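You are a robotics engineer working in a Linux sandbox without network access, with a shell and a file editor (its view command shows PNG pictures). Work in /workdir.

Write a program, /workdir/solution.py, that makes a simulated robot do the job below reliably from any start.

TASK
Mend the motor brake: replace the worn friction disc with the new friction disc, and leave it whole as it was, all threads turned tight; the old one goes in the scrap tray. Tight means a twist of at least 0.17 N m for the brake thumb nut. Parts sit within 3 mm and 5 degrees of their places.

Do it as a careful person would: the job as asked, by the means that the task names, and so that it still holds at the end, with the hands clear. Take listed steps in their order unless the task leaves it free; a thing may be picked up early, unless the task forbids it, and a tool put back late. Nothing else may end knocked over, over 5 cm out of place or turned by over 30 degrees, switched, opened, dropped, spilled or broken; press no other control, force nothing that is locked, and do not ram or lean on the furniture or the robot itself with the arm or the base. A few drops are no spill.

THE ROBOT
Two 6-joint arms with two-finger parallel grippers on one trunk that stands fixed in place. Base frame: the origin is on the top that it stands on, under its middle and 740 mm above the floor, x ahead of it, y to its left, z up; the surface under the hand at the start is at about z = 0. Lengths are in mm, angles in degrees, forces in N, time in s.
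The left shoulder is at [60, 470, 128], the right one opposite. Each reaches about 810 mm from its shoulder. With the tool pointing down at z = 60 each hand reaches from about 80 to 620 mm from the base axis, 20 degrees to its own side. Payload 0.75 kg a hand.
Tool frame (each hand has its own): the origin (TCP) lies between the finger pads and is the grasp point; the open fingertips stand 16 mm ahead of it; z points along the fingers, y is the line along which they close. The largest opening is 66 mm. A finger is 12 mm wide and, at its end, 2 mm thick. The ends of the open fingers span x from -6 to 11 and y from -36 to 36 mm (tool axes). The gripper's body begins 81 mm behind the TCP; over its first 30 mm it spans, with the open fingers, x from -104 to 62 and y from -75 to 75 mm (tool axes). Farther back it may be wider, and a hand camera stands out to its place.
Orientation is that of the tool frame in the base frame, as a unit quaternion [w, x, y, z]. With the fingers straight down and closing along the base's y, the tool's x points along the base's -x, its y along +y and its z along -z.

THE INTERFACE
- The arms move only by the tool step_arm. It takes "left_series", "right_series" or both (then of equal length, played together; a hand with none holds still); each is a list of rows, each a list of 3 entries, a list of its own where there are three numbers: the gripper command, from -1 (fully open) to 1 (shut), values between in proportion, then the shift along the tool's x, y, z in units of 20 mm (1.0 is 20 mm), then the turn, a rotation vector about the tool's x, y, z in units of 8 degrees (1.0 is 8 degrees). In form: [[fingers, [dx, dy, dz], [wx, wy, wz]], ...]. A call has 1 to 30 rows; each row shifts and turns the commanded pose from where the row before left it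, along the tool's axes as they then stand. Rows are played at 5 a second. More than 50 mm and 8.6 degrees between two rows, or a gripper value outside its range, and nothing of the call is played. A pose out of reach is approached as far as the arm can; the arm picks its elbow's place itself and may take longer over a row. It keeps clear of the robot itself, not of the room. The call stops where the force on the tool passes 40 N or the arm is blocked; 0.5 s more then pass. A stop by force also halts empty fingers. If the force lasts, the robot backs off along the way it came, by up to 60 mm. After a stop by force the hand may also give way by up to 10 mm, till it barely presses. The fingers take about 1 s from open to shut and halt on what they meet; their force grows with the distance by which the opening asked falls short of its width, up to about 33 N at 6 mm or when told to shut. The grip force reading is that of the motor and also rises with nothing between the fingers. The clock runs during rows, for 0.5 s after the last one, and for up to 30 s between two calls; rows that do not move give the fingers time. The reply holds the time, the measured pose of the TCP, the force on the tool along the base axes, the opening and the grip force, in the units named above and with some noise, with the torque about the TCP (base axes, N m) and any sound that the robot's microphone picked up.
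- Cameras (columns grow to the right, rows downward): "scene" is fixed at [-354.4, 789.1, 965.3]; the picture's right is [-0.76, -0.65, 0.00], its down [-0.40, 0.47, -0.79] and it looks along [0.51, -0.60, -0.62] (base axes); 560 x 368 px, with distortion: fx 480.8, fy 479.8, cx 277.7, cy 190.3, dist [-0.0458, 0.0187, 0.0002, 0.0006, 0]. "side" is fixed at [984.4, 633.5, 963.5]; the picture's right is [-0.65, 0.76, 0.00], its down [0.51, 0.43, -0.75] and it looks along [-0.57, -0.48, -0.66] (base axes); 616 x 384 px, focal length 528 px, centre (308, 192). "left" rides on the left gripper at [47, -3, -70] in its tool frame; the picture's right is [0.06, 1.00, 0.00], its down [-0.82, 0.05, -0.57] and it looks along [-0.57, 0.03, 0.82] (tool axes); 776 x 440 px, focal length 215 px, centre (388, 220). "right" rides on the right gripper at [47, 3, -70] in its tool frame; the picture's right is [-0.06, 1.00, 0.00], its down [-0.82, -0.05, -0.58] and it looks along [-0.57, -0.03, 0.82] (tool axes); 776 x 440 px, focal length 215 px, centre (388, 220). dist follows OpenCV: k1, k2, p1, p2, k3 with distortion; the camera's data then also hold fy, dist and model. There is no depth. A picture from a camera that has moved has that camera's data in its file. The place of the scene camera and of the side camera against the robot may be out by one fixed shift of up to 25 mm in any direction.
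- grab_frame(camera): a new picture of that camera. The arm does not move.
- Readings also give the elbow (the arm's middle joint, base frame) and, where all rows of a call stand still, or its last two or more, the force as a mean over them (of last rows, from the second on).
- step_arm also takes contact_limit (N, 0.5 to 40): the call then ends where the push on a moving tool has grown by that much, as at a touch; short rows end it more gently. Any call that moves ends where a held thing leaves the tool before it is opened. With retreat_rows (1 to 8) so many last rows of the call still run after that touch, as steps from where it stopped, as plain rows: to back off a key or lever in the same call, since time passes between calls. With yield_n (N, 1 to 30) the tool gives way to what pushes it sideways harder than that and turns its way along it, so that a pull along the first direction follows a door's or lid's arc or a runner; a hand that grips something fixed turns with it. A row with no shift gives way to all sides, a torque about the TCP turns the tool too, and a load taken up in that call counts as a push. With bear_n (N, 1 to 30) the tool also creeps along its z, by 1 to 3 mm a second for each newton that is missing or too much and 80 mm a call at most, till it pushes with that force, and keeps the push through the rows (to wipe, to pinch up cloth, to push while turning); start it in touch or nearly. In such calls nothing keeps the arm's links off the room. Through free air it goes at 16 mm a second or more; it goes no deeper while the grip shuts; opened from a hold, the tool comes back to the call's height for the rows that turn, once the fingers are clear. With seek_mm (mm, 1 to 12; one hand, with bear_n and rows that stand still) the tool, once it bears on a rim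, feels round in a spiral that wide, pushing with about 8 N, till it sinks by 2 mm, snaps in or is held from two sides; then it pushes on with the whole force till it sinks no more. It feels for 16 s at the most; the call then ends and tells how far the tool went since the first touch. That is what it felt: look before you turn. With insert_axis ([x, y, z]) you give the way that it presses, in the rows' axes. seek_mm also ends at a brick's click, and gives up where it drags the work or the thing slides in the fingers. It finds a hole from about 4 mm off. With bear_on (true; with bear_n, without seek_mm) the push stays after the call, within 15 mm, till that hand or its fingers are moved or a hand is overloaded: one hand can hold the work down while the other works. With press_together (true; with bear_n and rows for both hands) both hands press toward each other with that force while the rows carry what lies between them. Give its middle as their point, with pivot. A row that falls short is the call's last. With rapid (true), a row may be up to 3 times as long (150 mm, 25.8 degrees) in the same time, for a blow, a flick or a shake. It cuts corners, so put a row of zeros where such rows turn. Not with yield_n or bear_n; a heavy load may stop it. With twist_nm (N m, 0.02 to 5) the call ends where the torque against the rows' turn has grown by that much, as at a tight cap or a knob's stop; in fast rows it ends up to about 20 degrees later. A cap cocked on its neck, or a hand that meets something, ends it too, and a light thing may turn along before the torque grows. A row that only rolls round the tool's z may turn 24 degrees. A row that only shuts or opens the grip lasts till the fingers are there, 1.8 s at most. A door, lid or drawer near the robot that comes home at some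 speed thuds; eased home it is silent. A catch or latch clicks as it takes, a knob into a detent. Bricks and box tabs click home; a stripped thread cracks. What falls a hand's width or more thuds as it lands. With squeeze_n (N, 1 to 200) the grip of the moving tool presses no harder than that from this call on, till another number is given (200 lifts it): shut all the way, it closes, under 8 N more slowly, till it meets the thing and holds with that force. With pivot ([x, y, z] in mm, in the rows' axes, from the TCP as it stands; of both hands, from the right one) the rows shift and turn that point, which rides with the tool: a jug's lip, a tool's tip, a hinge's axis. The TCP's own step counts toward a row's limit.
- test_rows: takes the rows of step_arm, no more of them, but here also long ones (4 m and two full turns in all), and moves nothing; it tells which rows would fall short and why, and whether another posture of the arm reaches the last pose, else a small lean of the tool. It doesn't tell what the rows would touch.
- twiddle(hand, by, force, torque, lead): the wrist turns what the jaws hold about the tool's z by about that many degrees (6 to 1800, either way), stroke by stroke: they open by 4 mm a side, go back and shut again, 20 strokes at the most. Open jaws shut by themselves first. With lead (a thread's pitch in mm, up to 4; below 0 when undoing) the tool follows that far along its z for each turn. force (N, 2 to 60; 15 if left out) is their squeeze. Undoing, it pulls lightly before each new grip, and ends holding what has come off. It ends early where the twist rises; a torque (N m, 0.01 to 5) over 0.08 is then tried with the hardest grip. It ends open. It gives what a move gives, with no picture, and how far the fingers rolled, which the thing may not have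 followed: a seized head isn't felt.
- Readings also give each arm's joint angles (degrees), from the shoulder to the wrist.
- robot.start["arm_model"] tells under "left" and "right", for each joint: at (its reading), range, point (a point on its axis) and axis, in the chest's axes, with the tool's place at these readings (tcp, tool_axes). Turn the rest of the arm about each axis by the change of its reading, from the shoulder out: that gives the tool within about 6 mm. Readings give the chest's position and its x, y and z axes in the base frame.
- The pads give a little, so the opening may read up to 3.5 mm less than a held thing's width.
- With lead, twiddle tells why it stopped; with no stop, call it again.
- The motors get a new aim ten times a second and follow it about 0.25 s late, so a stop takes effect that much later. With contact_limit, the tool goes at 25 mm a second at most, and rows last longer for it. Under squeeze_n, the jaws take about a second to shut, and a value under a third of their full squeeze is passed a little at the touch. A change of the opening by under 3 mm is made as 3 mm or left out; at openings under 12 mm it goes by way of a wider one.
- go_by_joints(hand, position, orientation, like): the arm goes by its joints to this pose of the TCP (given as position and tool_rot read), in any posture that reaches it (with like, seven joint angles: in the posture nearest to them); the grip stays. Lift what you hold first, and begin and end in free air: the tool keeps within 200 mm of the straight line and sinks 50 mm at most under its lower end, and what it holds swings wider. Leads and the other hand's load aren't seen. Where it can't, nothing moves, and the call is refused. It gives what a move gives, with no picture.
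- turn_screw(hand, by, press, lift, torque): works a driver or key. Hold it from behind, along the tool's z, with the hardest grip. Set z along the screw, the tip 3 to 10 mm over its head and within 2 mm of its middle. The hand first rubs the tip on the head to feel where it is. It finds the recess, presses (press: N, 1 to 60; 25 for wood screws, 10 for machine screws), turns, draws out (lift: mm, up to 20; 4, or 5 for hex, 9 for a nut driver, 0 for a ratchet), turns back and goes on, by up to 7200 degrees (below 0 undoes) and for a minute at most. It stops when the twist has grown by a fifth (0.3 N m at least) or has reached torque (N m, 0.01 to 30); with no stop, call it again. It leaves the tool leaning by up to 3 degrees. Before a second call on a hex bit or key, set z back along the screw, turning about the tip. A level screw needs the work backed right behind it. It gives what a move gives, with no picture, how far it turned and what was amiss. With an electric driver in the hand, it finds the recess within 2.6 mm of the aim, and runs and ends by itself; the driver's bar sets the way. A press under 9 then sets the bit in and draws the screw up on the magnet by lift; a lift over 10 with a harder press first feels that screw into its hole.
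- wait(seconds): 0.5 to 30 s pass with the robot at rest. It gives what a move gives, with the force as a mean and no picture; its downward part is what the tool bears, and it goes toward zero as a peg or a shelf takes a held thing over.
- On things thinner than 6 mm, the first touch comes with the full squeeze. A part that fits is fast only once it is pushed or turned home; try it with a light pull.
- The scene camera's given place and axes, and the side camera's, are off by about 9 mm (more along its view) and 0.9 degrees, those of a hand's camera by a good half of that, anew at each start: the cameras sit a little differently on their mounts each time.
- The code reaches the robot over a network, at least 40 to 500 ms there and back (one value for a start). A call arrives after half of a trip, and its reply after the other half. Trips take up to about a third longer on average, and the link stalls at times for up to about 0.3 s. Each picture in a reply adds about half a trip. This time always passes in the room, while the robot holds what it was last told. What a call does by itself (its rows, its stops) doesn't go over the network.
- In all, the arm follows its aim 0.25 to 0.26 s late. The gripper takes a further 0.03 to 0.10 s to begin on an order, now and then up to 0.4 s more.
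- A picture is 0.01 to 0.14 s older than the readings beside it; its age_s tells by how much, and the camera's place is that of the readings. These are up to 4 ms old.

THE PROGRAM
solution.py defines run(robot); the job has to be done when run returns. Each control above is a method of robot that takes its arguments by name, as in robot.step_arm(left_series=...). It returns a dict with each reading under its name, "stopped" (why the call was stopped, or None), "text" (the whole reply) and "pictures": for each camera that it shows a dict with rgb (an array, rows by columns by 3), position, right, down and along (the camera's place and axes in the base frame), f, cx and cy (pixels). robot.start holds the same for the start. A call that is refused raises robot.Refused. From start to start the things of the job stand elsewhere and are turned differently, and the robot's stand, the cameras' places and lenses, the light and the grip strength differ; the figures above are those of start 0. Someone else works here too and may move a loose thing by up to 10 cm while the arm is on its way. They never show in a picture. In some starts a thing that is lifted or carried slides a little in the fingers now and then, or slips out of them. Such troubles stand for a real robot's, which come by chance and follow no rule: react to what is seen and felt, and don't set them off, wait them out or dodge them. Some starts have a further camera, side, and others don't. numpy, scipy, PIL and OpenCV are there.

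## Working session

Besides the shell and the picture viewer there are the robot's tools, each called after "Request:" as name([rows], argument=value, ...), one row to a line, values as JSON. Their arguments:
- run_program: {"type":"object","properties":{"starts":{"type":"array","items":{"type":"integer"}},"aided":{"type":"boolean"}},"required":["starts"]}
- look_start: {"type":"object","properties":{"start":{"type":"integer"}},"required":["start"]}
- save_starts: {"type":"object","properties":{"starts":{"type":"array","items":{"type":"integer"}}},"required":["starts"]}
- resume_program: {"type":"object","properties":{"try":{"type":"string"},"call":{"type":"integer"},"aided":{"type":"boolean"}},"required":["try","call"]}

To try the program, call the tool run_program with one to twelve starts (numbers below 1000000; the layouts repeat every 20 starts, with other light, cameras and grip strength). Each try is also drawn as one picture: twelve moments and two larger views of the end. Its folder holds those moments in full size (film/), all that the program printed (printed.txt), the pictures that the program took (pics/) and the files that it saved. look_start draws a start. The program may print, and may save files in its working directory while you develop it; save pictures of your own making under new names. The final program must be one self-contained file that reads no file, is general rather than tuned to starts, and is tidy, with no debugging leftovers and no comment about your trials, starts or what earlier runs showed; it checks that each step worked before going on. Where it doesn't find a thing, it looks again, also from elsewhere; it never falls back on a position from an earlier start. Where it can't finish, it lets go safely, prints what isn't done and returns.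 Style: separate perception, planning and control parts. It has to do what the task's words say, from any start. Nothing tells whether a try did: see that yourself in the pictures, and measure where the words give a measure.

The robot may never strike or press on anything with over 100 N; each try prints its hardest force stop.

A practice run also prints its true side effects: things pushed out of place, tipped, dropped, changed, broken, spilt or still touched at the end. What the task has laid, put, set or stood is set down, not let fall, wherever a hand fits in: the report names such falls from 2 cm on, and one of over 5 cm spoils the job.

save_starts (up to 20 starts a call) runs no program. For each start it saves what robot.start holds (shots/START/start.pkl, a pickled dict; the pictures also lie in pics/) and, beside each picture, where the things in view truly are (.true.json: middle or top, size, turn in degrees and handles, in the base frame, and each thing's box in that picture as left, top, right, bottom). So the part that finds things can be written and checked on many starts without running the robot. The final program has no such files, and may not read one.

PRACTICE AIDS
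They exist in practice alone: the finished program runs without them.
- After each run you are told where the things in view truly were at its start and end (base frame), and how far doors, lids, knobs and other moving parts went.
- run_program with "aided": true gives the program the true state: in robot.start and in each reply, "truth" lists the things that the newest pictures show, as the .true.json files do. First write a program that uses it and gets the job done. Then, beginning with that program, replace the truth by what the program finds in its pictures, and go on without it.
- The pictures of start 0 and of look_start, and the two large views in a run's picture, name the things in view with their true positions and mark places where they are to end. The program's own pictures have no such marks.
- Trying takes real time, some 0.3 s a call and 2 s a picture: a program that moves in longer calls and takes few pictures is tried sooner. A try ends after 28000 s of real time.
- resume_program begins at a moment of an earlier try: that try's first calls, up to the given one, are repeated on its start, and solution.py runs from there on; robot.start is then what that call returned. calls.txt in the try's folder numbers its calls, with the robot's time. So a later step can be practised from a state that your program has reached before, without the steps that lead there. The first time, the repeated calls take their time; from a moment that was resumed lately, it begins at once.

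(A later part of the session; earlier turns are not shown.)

```bash
cd /workdir && ls && wc -l src/*.py | grep -v x_res && cat mk.sh && cat src/a_geom.py src/b_models.py
```

```text
__pycache__
an1.py
an2.py
an3.py
an4.py
an5.py
ba1.py
ba2.pkl
ba2.py
ba3.py
base_lib.py
ctl.py
ed.py
ev.sh
exp1.py
exp2.py
exp3.py
exp4.py
exp5.py
exp6.py
exp7.py
fing.pkl
fing.py
kin.py
lib.py
mk.sh
mo.py
mont.py
old
pics
res.py
runs
shots
sm.sh
solution.py
src
st.py
start0
t_arm.py
t_bias.py
t_find.py
t_low.py
t_map.py
t_mount.py
t_nut.py
t_nut2.py
t_nut3.py
v
vis.py
  136 src/a_geom.py
  174 src/b_models.py
  193 src/c_scene.py
  256 src/c_see.py
  169 src/d_plan.py
  199 src/e_ctl.py
  541 src/f_job.py
   41 src/x_drop.py
   17 src/x_id.py
   21 src/x_nut.py
   49 src/z_dev.py
 1812 total
#!/bin/bash
cd /workdir/src; cat a_geom.py b_models.py c_see.py c_scene.py d_plan.py e_ctl.py f_job.py z_dev.py $@ > ../solution.py; cd ..; python3 -m py_compile solution.py
"""Replace the friction disc of a motor brake with a two-armed robot.

The fan, both thumb nuts, the magnet and the armature are taken off and laid on
free table; the worn disc goes into the scrap tray, and everything is built up
again on the new disc.  All aiming is done by fitting edge models of the brake
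and its parts to the pictures of the hand cameras.

Lengths are in mm, angles in degrees, forces in N, torques in N m; a pose is a
4 x 4 matrix.
"""
from dataclasses import dataclass, field

import cv2
import numpy as np
from numpy.linalg import inv, norm
from scipy.spatial.transform import Rotation


class Trouble(Exception):
    """A step did not work."""


# ---------------------------------------------------------------------------
# Geometry
# ---------------------------------------------------------------------------

def frame(position, rotation=np.eye(3)):
    pose = np.eye(4)
    pose[:3, :3], pose[:3, 3] = rotation, position
    return pose


def twist(step):
    """The pose for a shift and a rotation vector, given as six numbers."""
    return frame(step[:3], Rotation.from_rotvec(step[3:], degrees=True).as_matrix())


def untwist(pose):
    return np.r_[pose[:3, 3], Rotation.from_matrix(pose[:3, :3]).as_rotvec(degrees=True)]


def upright(x=0., y=0., z=0., yaw=0.):
    return twist(np.array([x, y, z, 0, 0, yaw], float))


def raised(pose, height):
    return upright(z=height) @ pose


def apply(pose, points):
    return points @ pose[:3, :3].T + pose[:3, 3]


def gap(pose, goal):
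    """Shift and turn from a pose to a goal, along the base axes."""
    return np.r_[goal[:3, 3] - pose[:3, 3], untwist(goal @ inv(pose))[3:]]


def between(start, goal, share):
    return start @ twist(share * untwist(inv(start) @ goal))


def bearing(vector):
    return np.degrees(np.arctan2(vector[1], vector[0]))


def yaw_of(pose):
    return bearing(pose[:2, 0])


def lean_of(pose):
    return np.degrees(np.arccos(np.clip(pose[2, 2], -1, 1)))


def wrap(angle, period=360.):
    return (angle + period / 2) % period - period / 2


def levelled(pose):
    return upright(*pose[:3, 3], yaw_of(pose))


def grid(*axes):
    return np.stack(np.meshgrid(*axes, indexing="ij"), -1).reshape(-1, len(axes))


def span(reach, step):
    return np.arange(-(reach // step), reach // step + 1) * step


def spread(*sigmas):
    return np.diag(np.square(sigmas, dtype=float))


class Chain:
    """Kinematics of one arm, from the model that the robot gives."""

    MOVING = [0, 1, 3, 4, 5, 6]

    def __init__(self, start, hand):
        model = start["arm_model"][hand]
        chest = np.array(start["chest position"])
        self.home, self.limits, points, axes = (
            np.array(model[key])[self.MOVING] for key in ("at", "range", "point", "axis"))
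        self.points = points + chest
        self.axes = axes / norm(axes, axis=1, keepdims=True)
        self.tool = frame(chest + model["tcp"], Rotation.from_matrix(np.transpose(model["tool_axes"])).as_matrix())
        self.shoulder = self.points[1]

    def forward(self, joints):
        """The tool's pose, and its change for each degree of each joint."""
        turns = Rotation.from_rotvec(self.axes * (joints - self.home)[:, None], degrees=True).as_matrix()
        pose, axes, points = np.eye(4), [], []
        for turn, axis, point in zip(turns, self.axes, self.points):
            axes.append(pose[:3, :3] @ axis)
            points.append(apply(pose, point))
            pose = pose @ frame(point - turn @ point, turn)
        pose = pose @ self.tool
        return pose, np.c_[np.radians(np.cross(axes, pose[:3, 3] - points)), axes].T

    def pose(self, joints):
        return self.forward(joints)[0]

    def inverse(self, goal, joints, shoulder=True):
        """Joint angles for a pose; without the shoulder, position goes before orientation."""
        weights = np.array([1, 1, 1, .3, .3, .3])
        for _ in range(30):
            pose, jacobian = self.forward(joints)
            jacobian = jacobian * weights[:, None] * (1, shoulder, 1, 1, 1, 1)
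            step = np.linalg.solve(jacobian.T @ jacobian + 1e-6 * np.eye(6), jacobian.T @ (gap(pose, goal) * weights))
            joints = joints + step * min(1, 15 / (abs(step).max() + 1e-9))
            if abs(step).max() < 1e-3:
                break
        return joints


# ---------------------------------------------------------------------------
# Shapes of the brake, its parts and the fingers
# ---------------------------------------------------------------------------

class Solid:
    """An upright convex prism.

    `shows` names the edges that can be seen on it: the front and rear halves
    of its top rim (f, r), its bottom rim (b) and its sides (s).  `shade` is 1
    or -1 where it is always lighter or darker than what surrounds it.  With no
    height it is a mark on another solid and hides nothing.
    """

    def __init__(self, corners, bottom, top, shows="fr", shade=0, samples=1):
        self.corners, self.bottom, self.top = np.array(corners, float), bottom, top
        self.shows, self.shade = shows, shade
        self.sides = np.roll(self.corners, -1, 0) - self.corners
        self.along = self.sides / norm(self.sides, axis=1, keepdims=True)
        self.outward = np.c_[self.along[:, 1], -self.along[:, 0]]
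        self.offsets = (self.outward * self.corners).sum(1)
        self.shares = (np.arange(samples) + .5) / samples

    def moved(self, pose, visible=True):
        corners, lift = self.corners @ pose[:2, :2].T + pose[:2, 3], pose[2, 3]
        return Solid(corners, self.bottom + lift, self.top + lift, self.shows * visible, self.shade, len(self.shares))

    def edges(self, eye):
        """Rows of point, direction and shade; the solid lies left of the direction."""
        front = self.outward @ eye[:2] > self.offsets
        rows = [np.zeros((0, 7))]
        for key, sides, height in (("f", front, self.top), ("r", ~front, self.top), ("b", front, self.bottom + .1)):
            if key in self.shows:
                for share in self.shares:
                    points = (self.corners + share * self.sides)[sides]
                    ones = np.ones(len(points))
                    rows.append(np.c_[points, height * ones, self.along[sides], 0 * ones, self.shade * ones])
        if "s" in self.shows:
            heights = np.arange(self.bottom + 2, self.top - 1, 4)
            for index in np.flatnonzero(front != np.roll(front, 1)):
                way = -1 if front[index] else 1
                rows += [[[*self.corners[index], z, 0, 0, way, self.shade]] for z in heights]
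        return np.vstack(rows)

    def hides(self, eye, points):
        if self.top == self.bottom:
            return np.zeros(len(points), bool)
        normals = np.vstack([np.c_[self.outward, 0 * self.offsets], [[0, 0, 1], [0, 0, -1]]])
        offsets = np.r_[self.offsets - .2, self.top + .05, -self.bottom]
        rates = (points - eye) @ normals.T + 1e-12
        crossings = (offsets - normals @ eye) / rates
        enters = np.where(rates < 0, crossings, -np.inf).max(1)
        leaves = np.where(rates > 0, crossings, np.inf).min(1)
        return (enters < leaves) & (enters < 1) & (leaves > 0)


def polygon(inradius, count, x=0, y=0):
    angles = (np.arange(count) + .5) * 2 * np.pi / count
    return inradius / np.cos(np.pi / count) * np.c_[np.cos(angles), np.sin(angles)] + (x, y)


def cylinder(radius, bottom, top, shows="fr", shade=0, x=0, y=0):
    return Solid(polygon(radius, int(12 + radius), x, y), bottom, top, shows, shade)


def circle(radius, height, shade=0, y=0):
    return cylinder(radius, height + .1, height + .1, shade=shade, y=y)


def block(xs, ys, bottom, top, shows="fr", samples=4):
    (x0, x1), (y0, y1) = sorted(xs), sorted(ys)
    return Solid([(x0, y0), (x1, y0), (x1, y1), (x0, y1)], bottom, top, shows, samples=samples)


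def ears(radius, neck, hole, height, shade):
    return [solid for side in (1, -1) for solid in (
        cylinder(radius, 0, height, y=side * STUD_Y), circle(hole, height, shade, side * STUD_Y),
        block((-neck, neck), (side * 26, side * 36), 0, height))]


STUD_Y, STUD_TOP, SLEEVE_TOP, HUB_TOP, SHAFT_TOP, TRAY_FLOOR = 41., 114., 76., 68., 140., 5.

BRAKE = [
    block((-80, 80), (-80, 80), 0, 7.5, "rb", 24), cylinder(66, 7.5, 16, "rb"), cylinder(52, 16, 44, ""),
    cylinder(55, 44, 52), block((50, 72), (-20, 20), 20, 44), block((-58, -50), (-20, 20), 18, 40, ""),
    cylinder(25, 55, 58), Solid(polygon(9, 6), 58, 66, ""),
    cylinder(7, 66, 121.5, "s"), cylinder(5.9, 121.5, SHAFT_TOP - 1, "rs"), circle(4.8, SHAFT_TOP),
    *(solid for i, j in grid((1, -1), (1, -1)) for solid in (
        cylinder(5.9, 7.5, 8.5, "fr", 1, 68.3 * i, 68.3 * j), cylinder(4.4, 8.5, 12, "", 0, 68.3 * i, 68.3 * j),
        cylinder(4.6, 16, 17, "fr", 1, 41.6 * i, 41.6 * j), cylinder(3.4, 17, 20, "", 0, 41.6 * i, 41.6 * j))),
    *(solid for y in (STUD_Y, -STUD_Y) for solid in (
        cylinder(4.7, 52, SLEEVE_TOP - .7, "rs", y=y), cylinder(3, SLEEVE_TOP - .7, STUD_TOP - .9, "fr", y=y)))]

FAN = [cylinder(52, 0, 3, "rb", 1), cylinder(13, 3, 32, "fr"),
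       *(Solid(apply(upright(yaw=18 + 36 * k), np.array([[34., -1, 0], [52, -1, 0], [52, 1, 0], [34, 1, 0]]))[:, :2],
               3, 15, "") for k in range(10))]
NUT = [cylinder(11.92, 3.3, 14), circle(3.25, 14, -1), cylinder(7, 0, 3.3, "")]
FALLEN_NUT = [cylinder(11.8, 3.3, 14, "frs"), circle(3.1, 14), circle(11.8, 3.1), cylinder(7, 0, 3.3, ""),
              circle(6.8, -.2), circle(3.4, -.2)]
MAGNET = [cylinder(29, 0, 26), circle(24, 26, -1), circle(14, 26, 1), circle(9, 26), *ears(8.5, 6.5, 3.6, 26, 0)]
ARMATURE = [cylinder(29, 0, 8), circle(12.1, 8), *ears(9.5, 7.1, 5.3, 8, 0)]
DISC = [cylinder(26, 0, 9), circle(15.2, 9), Solid(polygon(9.3, 6), 9.1, 9.1, samples=5)]
TRAY = [block((-60, 60), (-80, 80), 35, 35, samples=14)]
TRAY_WALLS = [wall for side in (1, -1) for wall in (
    block((55 * side, 60 * side), (-80, 80), 0, 35), block((-60, 60), (75 * side, 80 * side), 0, 35))]
TRUNK = [cylinder(60, 0, 400), *(cylinder(radius, 0, top, x=60, y=y) for y in (470, -470) for radius, top in ((110, 30), (75, 400)))]

# A nut's pose over the table for each angle by which it may have tipped.
LIES = {0: np.eye(4), 180: twist(np.array([0, 0, 14, 180, 0, 0.])),
        90: twist(np.array([0, 8.6, 12, 90, 0, 0.])), -90: twist(np.array([0, -8.6, 12, -90, 0, 0.]))}

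# Straight edges of the +y finger when fully open, in the tool frame: ends, samples, shade.
FINGER_EDGES = [
    ((6.06, 32.98, 16.73), (0.24, 32.85, 16.40), 6, 1), ((-2.32, 33.12, 14.28), (-24.53, 39.28, -48.02), 30, 1),
    ((8.33, 35.94, 15.24), (16.15, 53.19, -23.56), 20, -1), ((10.83, 39.85, -43.19), (18.33, 40.96, -51.18), 10, 1),
    ((9.46, 39.72, -41.20), (8.21, 38.99, -34.50), 8, -1), ((16.31, 40.85, -54.58), (6.08, 40.76, -54.63), 10, 1)]
FINGER_HULLS = [
    [(8, 33, 16.5), (-1.7, 32.9, 16.5), (8, 35.5, 16.5), (-1.7, 35.5, 16.5), (-28, 40, -58), (10, 38, -43),
     (17, 57, -34), (19, 62, -45), (-28, 60, -58)],
    [(10, 38, -38), (17, 57, -34), (24, 38, -46), (24, 76, -46), (26, 38, -56), (26, 76, -56), (-40, 38, -66),
     (-40, 76, -66), (22, 38, -66), (22, 76, -66)]]
# Points on the outside of that finger, and on the hand's body.
FINGER_POINTS = np.vstack([np.linspace(first, last, 7) for first, last in (
    ((8, 35.5, 16), (19, 62, -45)), ((-2, 35.5, 16), (-28, 60, -58)), ((24, 76, -46), (-40, 76, -66)))])
BODY_POINTS = np.vstack([grid(np.linspace(-104, 62, 8), np.linspace(-75, 75, 7), (-81,)),
                         grid(span(60, 30), span(50, 50), (-140, -200))])
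OPEN = 66.
PINCH = np.array([1.5, 0, 12])   # where the pads hold a part, in the tool frame


@dataclass(eq=False)
class Part:
    """A loose part.  Its frame lies in the middle of its underside."""

    name: str
    solids: list
    seat: np.ndarray     # its pose in the assembled brake
    width: float         # where it is gripped
    pinch: float         # height of that grip
    period: float        # turn after which it fits again; 0 if it is round
    colour: str
    tint: tuple          # radius and height of a ring on it that shows that colour
    edges: tuple = ()    # heights of the edges that its bores pass on the way to the seat
    weight: float = .5
    place: str = "brake"   # or "hand", "table", "tray", "lost"
    lift: float = 0.       # over its seat, while it is on the brake
    pose: np.ndarray = None
    tipped: int = 0        # which of the LIES it has
    misses: list = field(default_factory=list)   # places where it was thought to lie, and could not be taken

    def lose(self):
        """Give up the place where the part was thought to lie."""
        self.place = "lost"
        self.misses.append(self.pose[:2, 3])

    def doubt_at(self, pose):
        return .15 * sum(norm(pose[:2, 3] - place) < 20 for place in self.misses)

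    @property
    def height(self):
        return max(solid.top for solid in self.solids)

    @property
    def radius(self):
        return max(norm(solid.corners, axis=1).max() for solid in self.solids)

    @property
    def opening(self):
        return min(OPEN, self.width + 14)

    @property
    def ring(self):
        return np.c_[polygon(self.tint[0], 24), np.full(24, self.tint[1])]
```

```bash
cd /workdir && cat src/c_see.py
```

```text
# ---------------------------------------------------------------------------
# Perception
# ---------------------------------------------------------------------------

TABLE_COLOUR = np.array([100., 121., 137.])
COLOURS = {
    "table": lambda r, g, b: (b > 1.22 * r) & (g > 1.1 * r) & (b > 1.04 * g) & (b > 40),
    "green": lambda r, g, b: (g > 1.3 * r) & (g > 1.12 * b) & (g > 20),
    "red": lambda r, g, b: (r > 1.7 * g) & (r > 1.7 * b) & (r > 40),
    "yellow": lambda r, g, b: (r > 1.2 * b) & (g > 1.08 * b) & (.85 * g < r) & (r < 1.7 * g) & (r > 25),
    "white": lambda r, g, b: (np.minimum(r, b) > 110) & (b < 1.15 * r) & (r < 1.25 * b),
    "grey": lambda r, g, b: (b < 1.24 * r) & (r < 1.2 * b) & (g < 1.16 * r),
    "dark": lambda r, g, b: (np.maximum(g, b) < 130) & (b < 1.2 * r + 5) & (r < 1.6 * g + 5),
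}
CELL = 4.
MAP_X, MAP_Y = np.arange(-60, 560, CELL), np.arange(-560, 560, CELL)
CELLS, MAP_SHAPE = grid(MAP_X, MAP_Y), (len(MAP_X), len(MAP_Y))


def cell_of(points):
    """Row and column on the table's map of the cells under these points."""
    cells = np.rint((points[..., :2] - CELLS[0]) / CELL).astype(int)
    return tuple(np.moveaxis(np.clip(cells, 0, np.subtract(MAP_SHAPE, 1)), -1, 0))


@dataclass
class Fit:
    pose: np.ndarray         # of the shape, in the camera's frame
    covariance: np.ndarray   # of a twist of that pose
    quality: float           # share of the edge points that lie on an edge of the picture


class Picture:
    """One picture of a hand camera, and the fitting of shapes to it."""

    def __init__(self, shot, gains=(1, 1, 1)):
        self.image = cv2.GaussianBlur((shot["rgb"] * gains).astype(np.float32), (0, 0), .6)
        self.focal, self.centre = shot["f"], np.array([shot["cx"], shot["cy"]]) - .5
        self.size = np.array(self.image.shape[1::-1])
        self.blind = np.zeros(self.image.shape[:2], np.uint8)

    def project(self, points):
        return points[..., :2] / np.maximum(points[..., 2:], 1) * self.focal + self.centre

    def sample(self, image, pixels):
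        pixels = pixels.astype(np.float32)
        return cv2.remap(image, pixels[..., 0], pixels[..., 1], cv2.INTER_CUBIC, borderMode=cv2.BORDER_REPLICATE)

    def lookup(self, image, pixels):
        columns, rows = np.moveaxis(np.clip(np.rint(pixels), 0, self.size - 1).astype(int), -1, 0)
        return image[rows, columns]

    def clear(self, pixels):
        return ((pixels > 3) & (pixels < self.size - 4)).all(-1) & (self.lookup(self.blind, pixels) == 0)

    def coloured(self, name):
        return COLOURS[name](*np.moveaxis(cv2.GaussianBlur(self.image, (0, 0), 1), -1, 0))

    def blank(self, corners, margin=3):
        """Ignore what lies behind a convex thing with these corners in the camera's frame."""
        hull = cv2.convexHull(np.rint(self.project(corners)).astype(np.int32))
        cv2.fillConvexPoly(self.blind, hull, 1)
        cv2.polylines(self.blind, [hull], True, 1, 2 * margin)

    def blank_fingers(self, mount, opening):
        for side in (1, -1):
            for hull in FINGER_HULLS:
                self.blank(apply(inv(mount), (np.array(hull) + (0, (opening - OPEN) / 2, 0)) * (1, side, 1)), 2)

    def blank_solids(self, solids, pose):
        for solid in solids:
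            self.blank(apply(pose, np.array([(*xy, z) for xy in solid.corners for z in (solid.bottom, solid.top)])))

    def edges(self, solids, pose):
        """The edge points of a shape that nothing hides."""
        eye = inv(pose)[:3, 3]
        rows = np.vstack([solid.edges(eye) for solid in solids])
        for solid in solids:
            rows = rows[~solid.hides(eye, rows[:, :3])]
        return rows

    def trace(self, rows, pose, shifts=np.zeros(3)):
        """Pixels of edge points, and the normals that point out of the shape there."""
        points = apply(pose, rows[:, :3] + shifts)
        pixels = self.project(points)
        along = self.project(points + .01 * rows[:, 3:6] @ pose[:3, :3].T) - pixels
        along /= norm(along, axis=-1, keepdims=True) + 1e-12
        return pixels, np.stack([-along[..., 1], along[..., 0]], -1)

    def scores(self, rows, pose, shifts, blur=1.):
        """How well the edge points lie on edges of the picture after each of these shifts."""
        image = np.log(cv2.GaussianBlur(self.image, (0, 0), blur) + 30)
        slopes = np.stack([cv2.Sobel(image, -1, 1, 0), cv2.Sobel(image, -1, 0, 1)], -1) * blur / 8
        result = []
        for chunk in np.array_split(shifts, 1 + len(shifts) * len(rows) // 200000):
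            pixels, normals = self.trace(rows, pose, chunk[:, None])
            slope = self.lookup(slopes, pixels)
            across = np.einsum("...cd,...d->...c", slope, normals)
            power, total = (across ** 2).sum(-1), (slope ** 2).sum((-1, -2))
            score = (2 * power * (rows[:, 6] * across.sum(-1) <= 0) - total) / (total + .04 ** 2)
            clear = self.clear(pixels)
            result.append((score * clear).sum(1) / np.maximum(clear.sum(1), .6 * len(rows)))
        return np.concatenate(result)

    def nearest_edges(self, pixels, normals, shades, reach):
        """Distance along each normal to the likeliest edge, and that edge's contrast."""
        steps = np.arange(-reach - 1, reach + 1.01, .25)
        line = pixels[:, None] + steps[:, None] * normals[:, None]
        profile = sum(self.sample(self.image, line + k * normals[:, None, ::-1] * (-1, 1)) for k in (-1, 0, 1)) / 3
        slope, steps = profile[:, 4:] - profile[:, :-4], steps[2:-2]
        contrast = norm(slope, axis=2) * (shades[:, None] * slope.sum(2) <= 0)
        before, here, after = contrast[:, :-2], contrast[:, 1:-1], contrast[:, 2:]
        merit = (here >= before) * (here > after) * here / (here + 40) * np.exp(-1.4 * (steps[1:-1] / reach) ** 2)
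        best = np.arange(len(merit)), merit.argmax(1)
        bend = np.minimum(before - 2 * here + after, -1e-6)[best]
        distance = steps[1:-1][best[1]] + .25 * np.clip(.5 * (before - after)[best] / bend, -1, 1)
        return distance, here[best] * (merit[best] > 0)

    def fit(self, shape, pose, covariance, reaches=(5, 4, 3, 3, 2, 2), start=None):
        """Fit a shape (solids, or fixed edge rows) that is expected at `pose` within `covariance`."""
        expected, prior = pose, inv(covariance)
        pose = pose if start is None else start
        for reach in reaches:
            rows = self.edges(shape, pose) if isinstance(shape, list) else shape
            pixels, normals = self.trace(rows, pose)
            clear = self.clear(pixels)
            if clear.sum() < 12:
                return Fit(expected, covariance, 0.)
            points, pixels, normals = rows[clear, :3], pixels[clear], normals[clear]
            distance, contrast = self.nearest_edges(pixels, normals, rows[clear, 6], reach)
            found = pixels + distance[:, None] * normals
            for _ in range(3):
                seen = apply(pose, points)
                misfit = ((self.project(seen) - found) * normals).sum(1)
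                rate = np.c_[normals, -(normals * seen[:, :2]).sum(1) / seen[:, 2]] * self.focal / seen[:, 2:]
                rate = rate @ pose[:3, :3]
                jacobian = np.c_[rate, np.radians(np.cross(points, rate))]
                weights = contrast ** 2 / (contrast ** 2 + 150) / (1 + (4 * misfit / reach) ** 2) / .8 ** 2
                information = jacobian.T @ (jacobian * weights[:, None]) + prior
                pull = jacobian.T @ (weights * misfit) + prior @ untwist(inv(expected) @ pose)
                pose = pose @ twist(-np.linalg.solve(information, pull))
        return Fit(pose, inv(information), float(np.mean((abs(misfit) < .8) & (contrast > 6))))

    def search(self, solids, pose, covariance, shifts, yaws=(0,), lie=np.eye(4)):
        """Try a shape at these level shifts and turns; return fits of the best, the best first."""
        shifts, yaws, scores = np.c_[shifts, np.zeros(len(shifts))], np.array(yaws), []
        for yaw in yaws:
            turn = upright(yaw=yaw) @ lie
            rows = self.edges(solids, pose @ turn)
            scores.append(self.scores(rows[::1 + len(rows) // 160], pose @ turn, shifts @ turn[:3, :3], 1.6))
        scores, fits = np.array(scores), []
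        while len(fits) < 4 and scores.max() > -9:
            turn, shift = np.unravel_index(scores.argmax(), scores.shape)
            near = norm(shifts - shifts[shift], axis=1) < 10 * norm(pose[:3, 3]) / self.focal
            scores[np.ix_(abs(yaws - yaws[turn]) < 25, near)] = -9
            start = pose @ upright(*shifts[shift], yaws[turn]) @ lie
            fits.append(self.fit(solids, start, covariance, (7, 6, 5, 4, 3, 3, 2, 2)))
        return sorted(fits, key=lambda fit: -fit.quality)

    def around(self, pose, reach):
        """Shifts within `reach` that are fine enough for a search at this distance."""
        steps = span(reach, 2.5 * norm(pose[:3, 3]) / self.focal)
        return grid(steps, steps)

    def share_of(self, colour, points):
        """The share of these points of the camera's frame that show a colour."""
        pixels = self.project(points)
        pixels = pixels[self.clear(pixels)]
        return self.lookup(self.coloured(colour), pixels).mean() if len(pixels) else 0.

    def map_of(self, colour, camera, height):
        """Which cells of the table's map show a colour (or, with None, anything), taken to lie at this height."""
        pixels = self.project(apply(inv(camera), np.c_[CELLS, np.full(len(CELLS), height)]))
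        shown = self.clear(pixels) & (colour is None or self.lookup(self.coloured(colour), pixels))
        return shown.reshape(MAP_SHAPE)

    def white_balance(self):
        """Gains that give the table, which fills most of the view, its usual colour."""
        colours = self.image[self.blind == 0]
        bluish = colours[(colours[:, 2] > 1.08 * colours[:, 0]) & (colours[:, 2] > 50)]
        gains = TABLE_COLOUR / np.median(bluish, 0)
        return gains / gains.mean()


def camera_pose(shot):
    axes = Rotation.from_matrix(np.transpose([shot["right"], shot["down"], shot["along"]]))
    return frame(shot["position"], axes.as_matrix())


def middle_of_patch(cells, size):
    """The middle of the densest patch of about this size on a map, or None."""
    density = cv2.GaussianBlur(cells.astype(np.float32), (0, 0), size / 3 / CELL, borderType=cv2.BORDER_CONSTANT)
    return CELLS[density.argmax()] if density.max() > .15 else None


def find_mount(picture, nominal):
    """The camera's true pose in the tool frame, from the outline of the open fingers."""
    rows = []
    for side in (1, -1):
        for first, last, count, shade in FINGER_EDGES:
            points = np.linspace(first, last, count) * (1, side, 1)
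            rows += [[*point, *(points[1] - points[0]), -shade * side] for point in points]
    rows, pose = np.array(rows), inv(nominal)
    shifts = grid(span(14, 2), span(9, 1.5), span(20, 2))
    best = shifts[np.argsort(-picture.scores(rows, pose, shifts, 2.5))[:12]]
    fits = [picture.fit(rows, pose, spread(8, 8, 8, .5, .5, .5), (8, 6, 4, 3, 2, 2), pose @ frame(shift))
            for shift in best]
    fit = max(fits, key=lambda fit: fit.quality)
    return inv(fit.pose), fit.quality


class Alignment:
    """Kalman filter for the zero errors of both arms' joints and for the brake's place."""

    ZERO_ERRORS = (.7, 1.2, 1.5, 2.5, 2.5, 2.5)
    DRIFT = np.array([.4, .6, .7, 1, 1, 1])
    SLOTS = {"left": slice(0, 6), "right": slice(6, 12)}

    def __init__(self):
        self.state = np.zeros(15)
        self.covariance = spread(*self.ZERO_ERRORS, *self.ZERO_ERRORS, 50, 50, 20)

    @property
    def brake(self):
        return upright(*self.state[12:14], 0, self.state[14])

    def offsets(self, hand):
        return self.state[self.SLOTS[hand]]

    def loosen(self, hand, degrees):
        self.covariance[self.SLOTS[hand], self.SLOTS[hand]] += spread(*self.DRIFT * degrees)

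    def expect(self, arm, state=None):
        """The brake's pose in an arm's camera."""
        state = self.state if state is None else state
        camera = arm.chain.pose(arm.joints + state[self.SLOTS[arm.hand]]) @ arm.mount
        return inv(camera) @ upright(*state[12:14], 0, state[14])

    def rates(self, arm, state):
        back = inv(self.expect(arm, state))
        return np.transpose([untwist(back @ self.expect(arm, state + 1e-3 * unit)) * 1e3 for unit in np.eye(15)])

    def doubt(self, arm):
        rates = self.rates(arm, self.state)
        return rates @ self.covariance @ rates.T + spread(.3, .3, .5, .06, .06, .06)

    def update(self, arm, fit):
        state = self.state
        for _ in range(3):
            rates = self.rates(arm, state)
            noise = fit.covariance + spread(.1, .1, .2, .03, .03, .03)
            gain = self.covariance @ rates.T @ inv(rates @ self.covariance @ rates.T + noise)
            state = self.state + gain @ (untwist(inv(self.expect(arm, state)) @ fit.pose) + rates @ (state - self.state))
        self.state, self.covariance = state, self.covariance - gain @ rates @ self.covariance
```

```bash
cd /workdir && cat src/c_scene.py
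```

```text
class Scene:
    """What is known of the brake, the loose parts, the tray and the free table."""

    def __init__(self):
        self.alignment = Alignment()
        self.fan = Part("fan", FAN, upright(z=122), 26, 18, 0, "white", (24, 3), (SHAFT_TOP,))
        self.nuts = [Part(f"{side} thumb nut", NUT, upright(y=y, z=102), 24, 8.5, 0, "yellow", (7.5, 14), (STUD_TOP,))
                     for side, y in (("left", STUD_Y), ("right", -STUD_Y))]
        self.magnet = Part("magnet", MAGNET, upright(z=76), 58, 14, 180, "yellow", (26.5, 26), (SHAFT_TOP, STUD_TOP), 4.5)
        self.armature = Part("armature", ARMATURE, upright(z=67), 58, 5.5, 180, "grey", (21, 8), (STUD_TOP, SLEEVE_TOP), 1.5)
        self.worn = Part("worn disc", DISC, upright(z=58), 52, 5.5, 60, "dark", (21, 9))
        self.new = Part("new disc", DISC, upright(z=58), 52, 5.5, 60, "yellow", (21, 9), (SHAFT_TOP, HUB_TOP), place="lost")
        self.parts = [self.fan, *self.nuts, self.magnet, self.armature, self.worn, self.new]
        self.tray = None
        self.table = {hand: np.zeros(MAP_SHAPE, bool) for hand in ("left", "right")}   # cells that were last seen bare
        self.covered = np.ones(MAP_SHAPE, bool)   # cells that were never seen bare

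    @property
    def brake(self):
        return self.alignment.brake

    @property
    def clear(self):
        """The height at which things pass over the brake."""
        return SHAFT_TOP + 16 + 12 * (self.fan.place == "brake")

    def clearance(self, part):
        """The height over its seat at which a part is well clear of the brake."""
        return (STUD_TOP + 18 if part in self.nuts else self.clear) - part.seat[2, 3]

    @property
    def tall(self):
        """Cells under or behind things so tall that they hide the table up to the map's far edge."""
        covered = self.covered & (abs(CELLS - self.brake[:2, 3]).max(1) > 92).reshape(MAP_SHAPE)
        covered = cv2.morphologyEx(covered.astype(np.uint8), cv2.MORPH_OPEN, np.ones((5, 5)))
        patches = cv2.connectedComponents(covered)[1]
        return (patches > 0) & np.isin(patches, patches[-1])

    def brake_solids(self, with_parts=True, but=None):
        return BRAKE + [solid.moved(raised(part.seat, part.lift), with_parts)
                        for part in self.parts if part.place == "brake" and part is not but for solid in part.solids]

    def pose_of(self, part):
        return raised(self.brake @ part.seat, part.lift) if part.place == "brake" else part.pose

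    def over_seat(self, part, pose):
        return bool(norm(gap(self.brake @ part.seat, pose)[:2]) < 4)

    def in_tray(self, part):
        return part.place in ("table", "tray") and (abs(inv(self.tray) @ part.pose)[:3, 3] < (45, 65, 10)).all()

    def lying(self, but):
        """The other parts that lie about."""
        return [part for part in self.parts if part.place in ("table", "tray") and part is not but]

    def heights(self, but, margin=4):
        """A map of how high things stand, with a margin round them."""
        things = [(self.brake, self.brake_solids(but=but)), (self.tray, TRAY_WALLS), (np.eye(4), TRUNK)]
        things += [(part.pose, part.solids) for part in self.lying(but)]
        heights = np.zeros(MAP_SHAPE, np.float32)
        for solid in sorted((solid.moved(pose) for pose, solids in things for solid in solids), key=lambda s: s.top):
            cv2.fillConvexPoly(heights, np.int32(cell_of(solid.corners)[::-1]).T.copy(), float(solid.top))
        size = 1 + 2 * round(margin / CELL)
        heights = cv2.dilate(heights, cv2.getStructuringElement(cv2.MORPH_ELLIPSE, (size, size)))
        return np.maximum(heights, 300 * self.tall)

    def find_brake(self, arm, picture):
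        """Look for the brake all over the picture."""
        middle = middle_of_patch(picture.map_of("green", arm.camera, 30) & (abs(MAP_Y) < 300), 120)
        if middle is None:
            return False
        known = self.alignment.covariance[14, 14] < 100
        expected = inv(arm.camera) @ upright(*middle, 0, self.alignment.state[14])
        fit = picture.search(self.brake_solids(), expected, spread(15, 15, 15, 3, 3, 5), picture.around(expected, 64),
                             span(8, 4) if known else np.arange(-90, 90, 10))[0]
        note('brake',arm.hand,middle,fit.quality);show(self.brake_solids(),fit.pose,picture)#DEV
        if fit.quality < .6:
            return False
        if not known:
            pose = arm.camera @ fit.pose
            self.alignment.state[12:] = *pose[:2, 3], yaw_of(pose)
        self.alignment.update(arm, fit)
        return True

    def see_brake(self, arm, picture):
        """Set an arm's alignment right by a picture of the brake."""
        self.alignment.loosen(arm.hand, .04 + min(.3, arm.travelled / 1500))
        arm.travelled = 0.
        solids, expected, doubt = self.brake_solids(not arm.held), self.alignment.expect(arm), self.alignment.doubt(arm)
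        fit = picture.fit(solids, expected, doubt)
        if fit.quality < .7:
            fit = max(fit, *picture.search(solids, expected, doubt, picture.around(expected, 24)), key=lambda f: f.quality)
        before=arm.tool;show(solids,fit.pose,picture)#DEV
        if fit.quality > .55:
            self.alignment.update(arm, fit)
        note('look',arm.hand,fit.quality,gap(before,arm.tool),'off',self.alignment.offsets(arm.hand),self.alignment.state[12:])#DEV
        return fit.quality > .55

    def see_held(self, arm, picture):
        """Measure how the part sits in the fingers, and blank it in the picture."""
        solids, expected = arm.held.solids, inv(arm.mount) @ arm.hold
        fit = picture.fit(solids, expected, spread(2, 2, 3, 1.5, 1.5, 3), (9, 7, 5, 4, 3, 2, 2))
        if fit.quality < .65:
            starts = [expected @ twist(np.array([0, 0, drop, 0, 0, 0.])) for drop in (-6, -3, 3)]
            starts += [inv(arm.mount) @ frame(PINCH) @ twist(np.array([x, 0, 0, 0, swing, 0.])) @ frame(-PINCH) @ arm.hold
                       for x, swing in ((0, -12), (0, 12), (-4, 0), (4, 0))]
            others = [picture.fit(solids, start, spread(2, 2, 3, 4, 4, 4), (9, 7, 5, 4, 3, 2, 2)) for start in starts]
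            fit = max(fit, *(other for other in others if other.quality > fit.quality + .1), fit, key=lambda f: f.quality)
        note('held',arm.held.name,fit.quality,gap(arm.hold,arm.mount@fit.pose));show(solids,fit.pose,picture)#DEV
        if fit.quality > .5:
            arm.hold = arm.mount @ fit.pose
        picture.blank_solids(solids, inv(arm.mount) @ arm.hold)

    def match(self, arm, picture, part, pose, shifts, yaws):
        """The best fit of a part at these shifts and turns from a pose: its quality, pose and lie."""
        best = 0., None, 0
        for tipped in LIES if part in self.nuts else (0,):
            solids, doubt = (FALLEN_NUT, spread(4, 4, 4, 2, 2, 2)) if tipped else (part.solids, spread(6, 6, 4, .6, .6, 8))
            turns = np.arange(-90, 90, 15) if tipped % 180 else yaws
            for fit in picture.search(solids, inv(arm.camera) @ pose, doubt, shifts, turns, LIES[tipped]):
                if .3 < fit.quality < .7 and not tipped:
                    leaning = picture.fit(solids, fit.pose, spread(6, 6, 6, 10, 10, 8), (9, 8, 7, 6, 5, 4, 3, 2, 2))
                    if leaning.quality > fit.quality + .15 and lean_of(arm.camera @ leaning.pose) < 24:
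                        fit = Fit(leaning.pose, leaning.covariance, leaning.quality - .1)
                quality = fit.quality * min(1, picture.share_of(part.colour, apply(fit.pose, part.ring)) / .65)
                found = arm.camera @ fit.pose @ inv(LIES[tipped])
                if fit.quality>.45:note('  match',part.name,tipped,fit.quality,quality,gap(pose,found));show(solids,fit.pose,picture)#DEV
                apart = all(norm(gap(other.pose, found)[:2]) > 15 for other in self.lying(part))
                if quality > best[0] and apart and -10 < found[2, 3] < 24:
                    best = quality, found if lean_of(found) > 4 and not tipped else levelled(found), tipped
        note('match',part.name,best[0],best[2],best[1] is not None and untwist(best[1]))#DEV
        return best

    def see_part(self, arm, picture, part, reach):
        """Find a part near to where it is thought to lie."""
        yaws = span(30, 10) if part.period and reach > 10 else (0,)
        quality, *found = self.match(arm, picture, part, part.pose, picture.around(inv(arm.camera) @ part.pose, reach), yaws)
        if quality > .56:
            part.pose, part.tipped = found
        return quality > .56

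    def find_part(self, arm, picture, part):
        """Look for a part all over the table."""
        picture.blank_solids(self.brake_solids()[2:], inv(arm.camera) @ self.brake)
        for other in self.lying(part):
            picture.blank_solids(other.solids, inv(arm.camera) @ other.pose)
        floor = 6. if part is self.new else 2.
        cells = (picture.map_of(part.colour, arm.camera, floor + part.tint[1]) & ~self.tall).astype(np.float32)
        ring = cv2.circle(np.zeros((21, 21), np.float32), (10, 10), round(part.tint[0] / CELL), 1.)
        likely = cv2.filter2D(cells, -1, ring / ring.sum(), borderType=cv2.BORDER_CONSTANT) > .4
        _, patches, sizes, _ = cv2.connectedComponentsWithStats(likely.astype(np.uint8))
        matches = []
        for index in 1 + np.argsort(abs(np.log(sizes[1:, 4] * CELL ** 2 / (3 * part.tint[0] ** 2))))[:6]:
            places = CELLS[patches.ravel() == index]
            middle, yaws = places.mean(0), np.arange(0, part.period or 1, 12)
            quality, pose, tipped = self.match(arm, picture, part, upright(*middle, floor), places - middle, yaws)
            if quality > .6 and part.doubt_at(pose) < quality - .45:
                matches.append((quality - part.doubt_at(pose), pose, tipped))
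        if matches:
            part.place, (_, part.pose, part.tipped) = "table", max(matches, key=lambda match: match[0])
        return bool(matches)

    def see_on_brake(self, arm, picture, part, heights):
        """Fit a part at these heights over its seat; return the best height, or None."""
        brake, best = self.alignment.expect(arm), (.55, None)
        others = self.brake_solids(False, part)
        for height in heights:
            pose = raised(part.seat, height)
            rows = picture.edges(part.solids + [solid.moved(inv(pose), False) for solid in others], brake @ pose)
            fit = picture.fit(rows, brake @ pose, spread(.5, .5, 3, .7, .7, 2))
            if fit.quality > best[0] and picture.share_of(part.colour, apply(fit.pose, part.ring)) > .3:
                best = fit.quality, (inv(brake) @ fit.pose)[2, 3] - part.seat[2, 3]
            note('on brake',part.name,height,fit.quality,picture.share_of(part.colour, apply(fit.pose, part.ring)),gap(part.seat,inv(brake)@fit.pose))#DEV
        return best[1]

    def find_tray(self, arm, picture):
        middle = middle_of_patch(picture.map_of("red", arm.camera, 25) & (MAP_X < 480)[:, None], 150)
        if middle is None:
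            return False
        expected = inv(arm.camera) @ upright(*middle)
        fit = picture.search(TRAY, expected, spread(8, 8, 5, 1, 1, 6), picture.around(expected, 50), np.arange(-90, 90, 10))[0]
        pose = arm.camera @ fit.pose
        note('tray',middle,fit.quality,pose[:3,3],yaw_of(pose));show(TRAY,fit.pose,picture)#DEV
        if fit.quality > .5:
            self.tray = upright(*pose[:2, 3], TRAY_FLOOR, yaw_of(pose))
        return fit.quality > .5

    def see_table(self, arm, picture):
        shown, bare = picture.map_of(None, arm.camera, 0), picture.map_of("table", arm.camera, 0)
        self.table[arm.hand][shown] = bare[shown]
        self.covered &= cv2.medianBlur(bare.astype(np.uint8), 3) == 0
```

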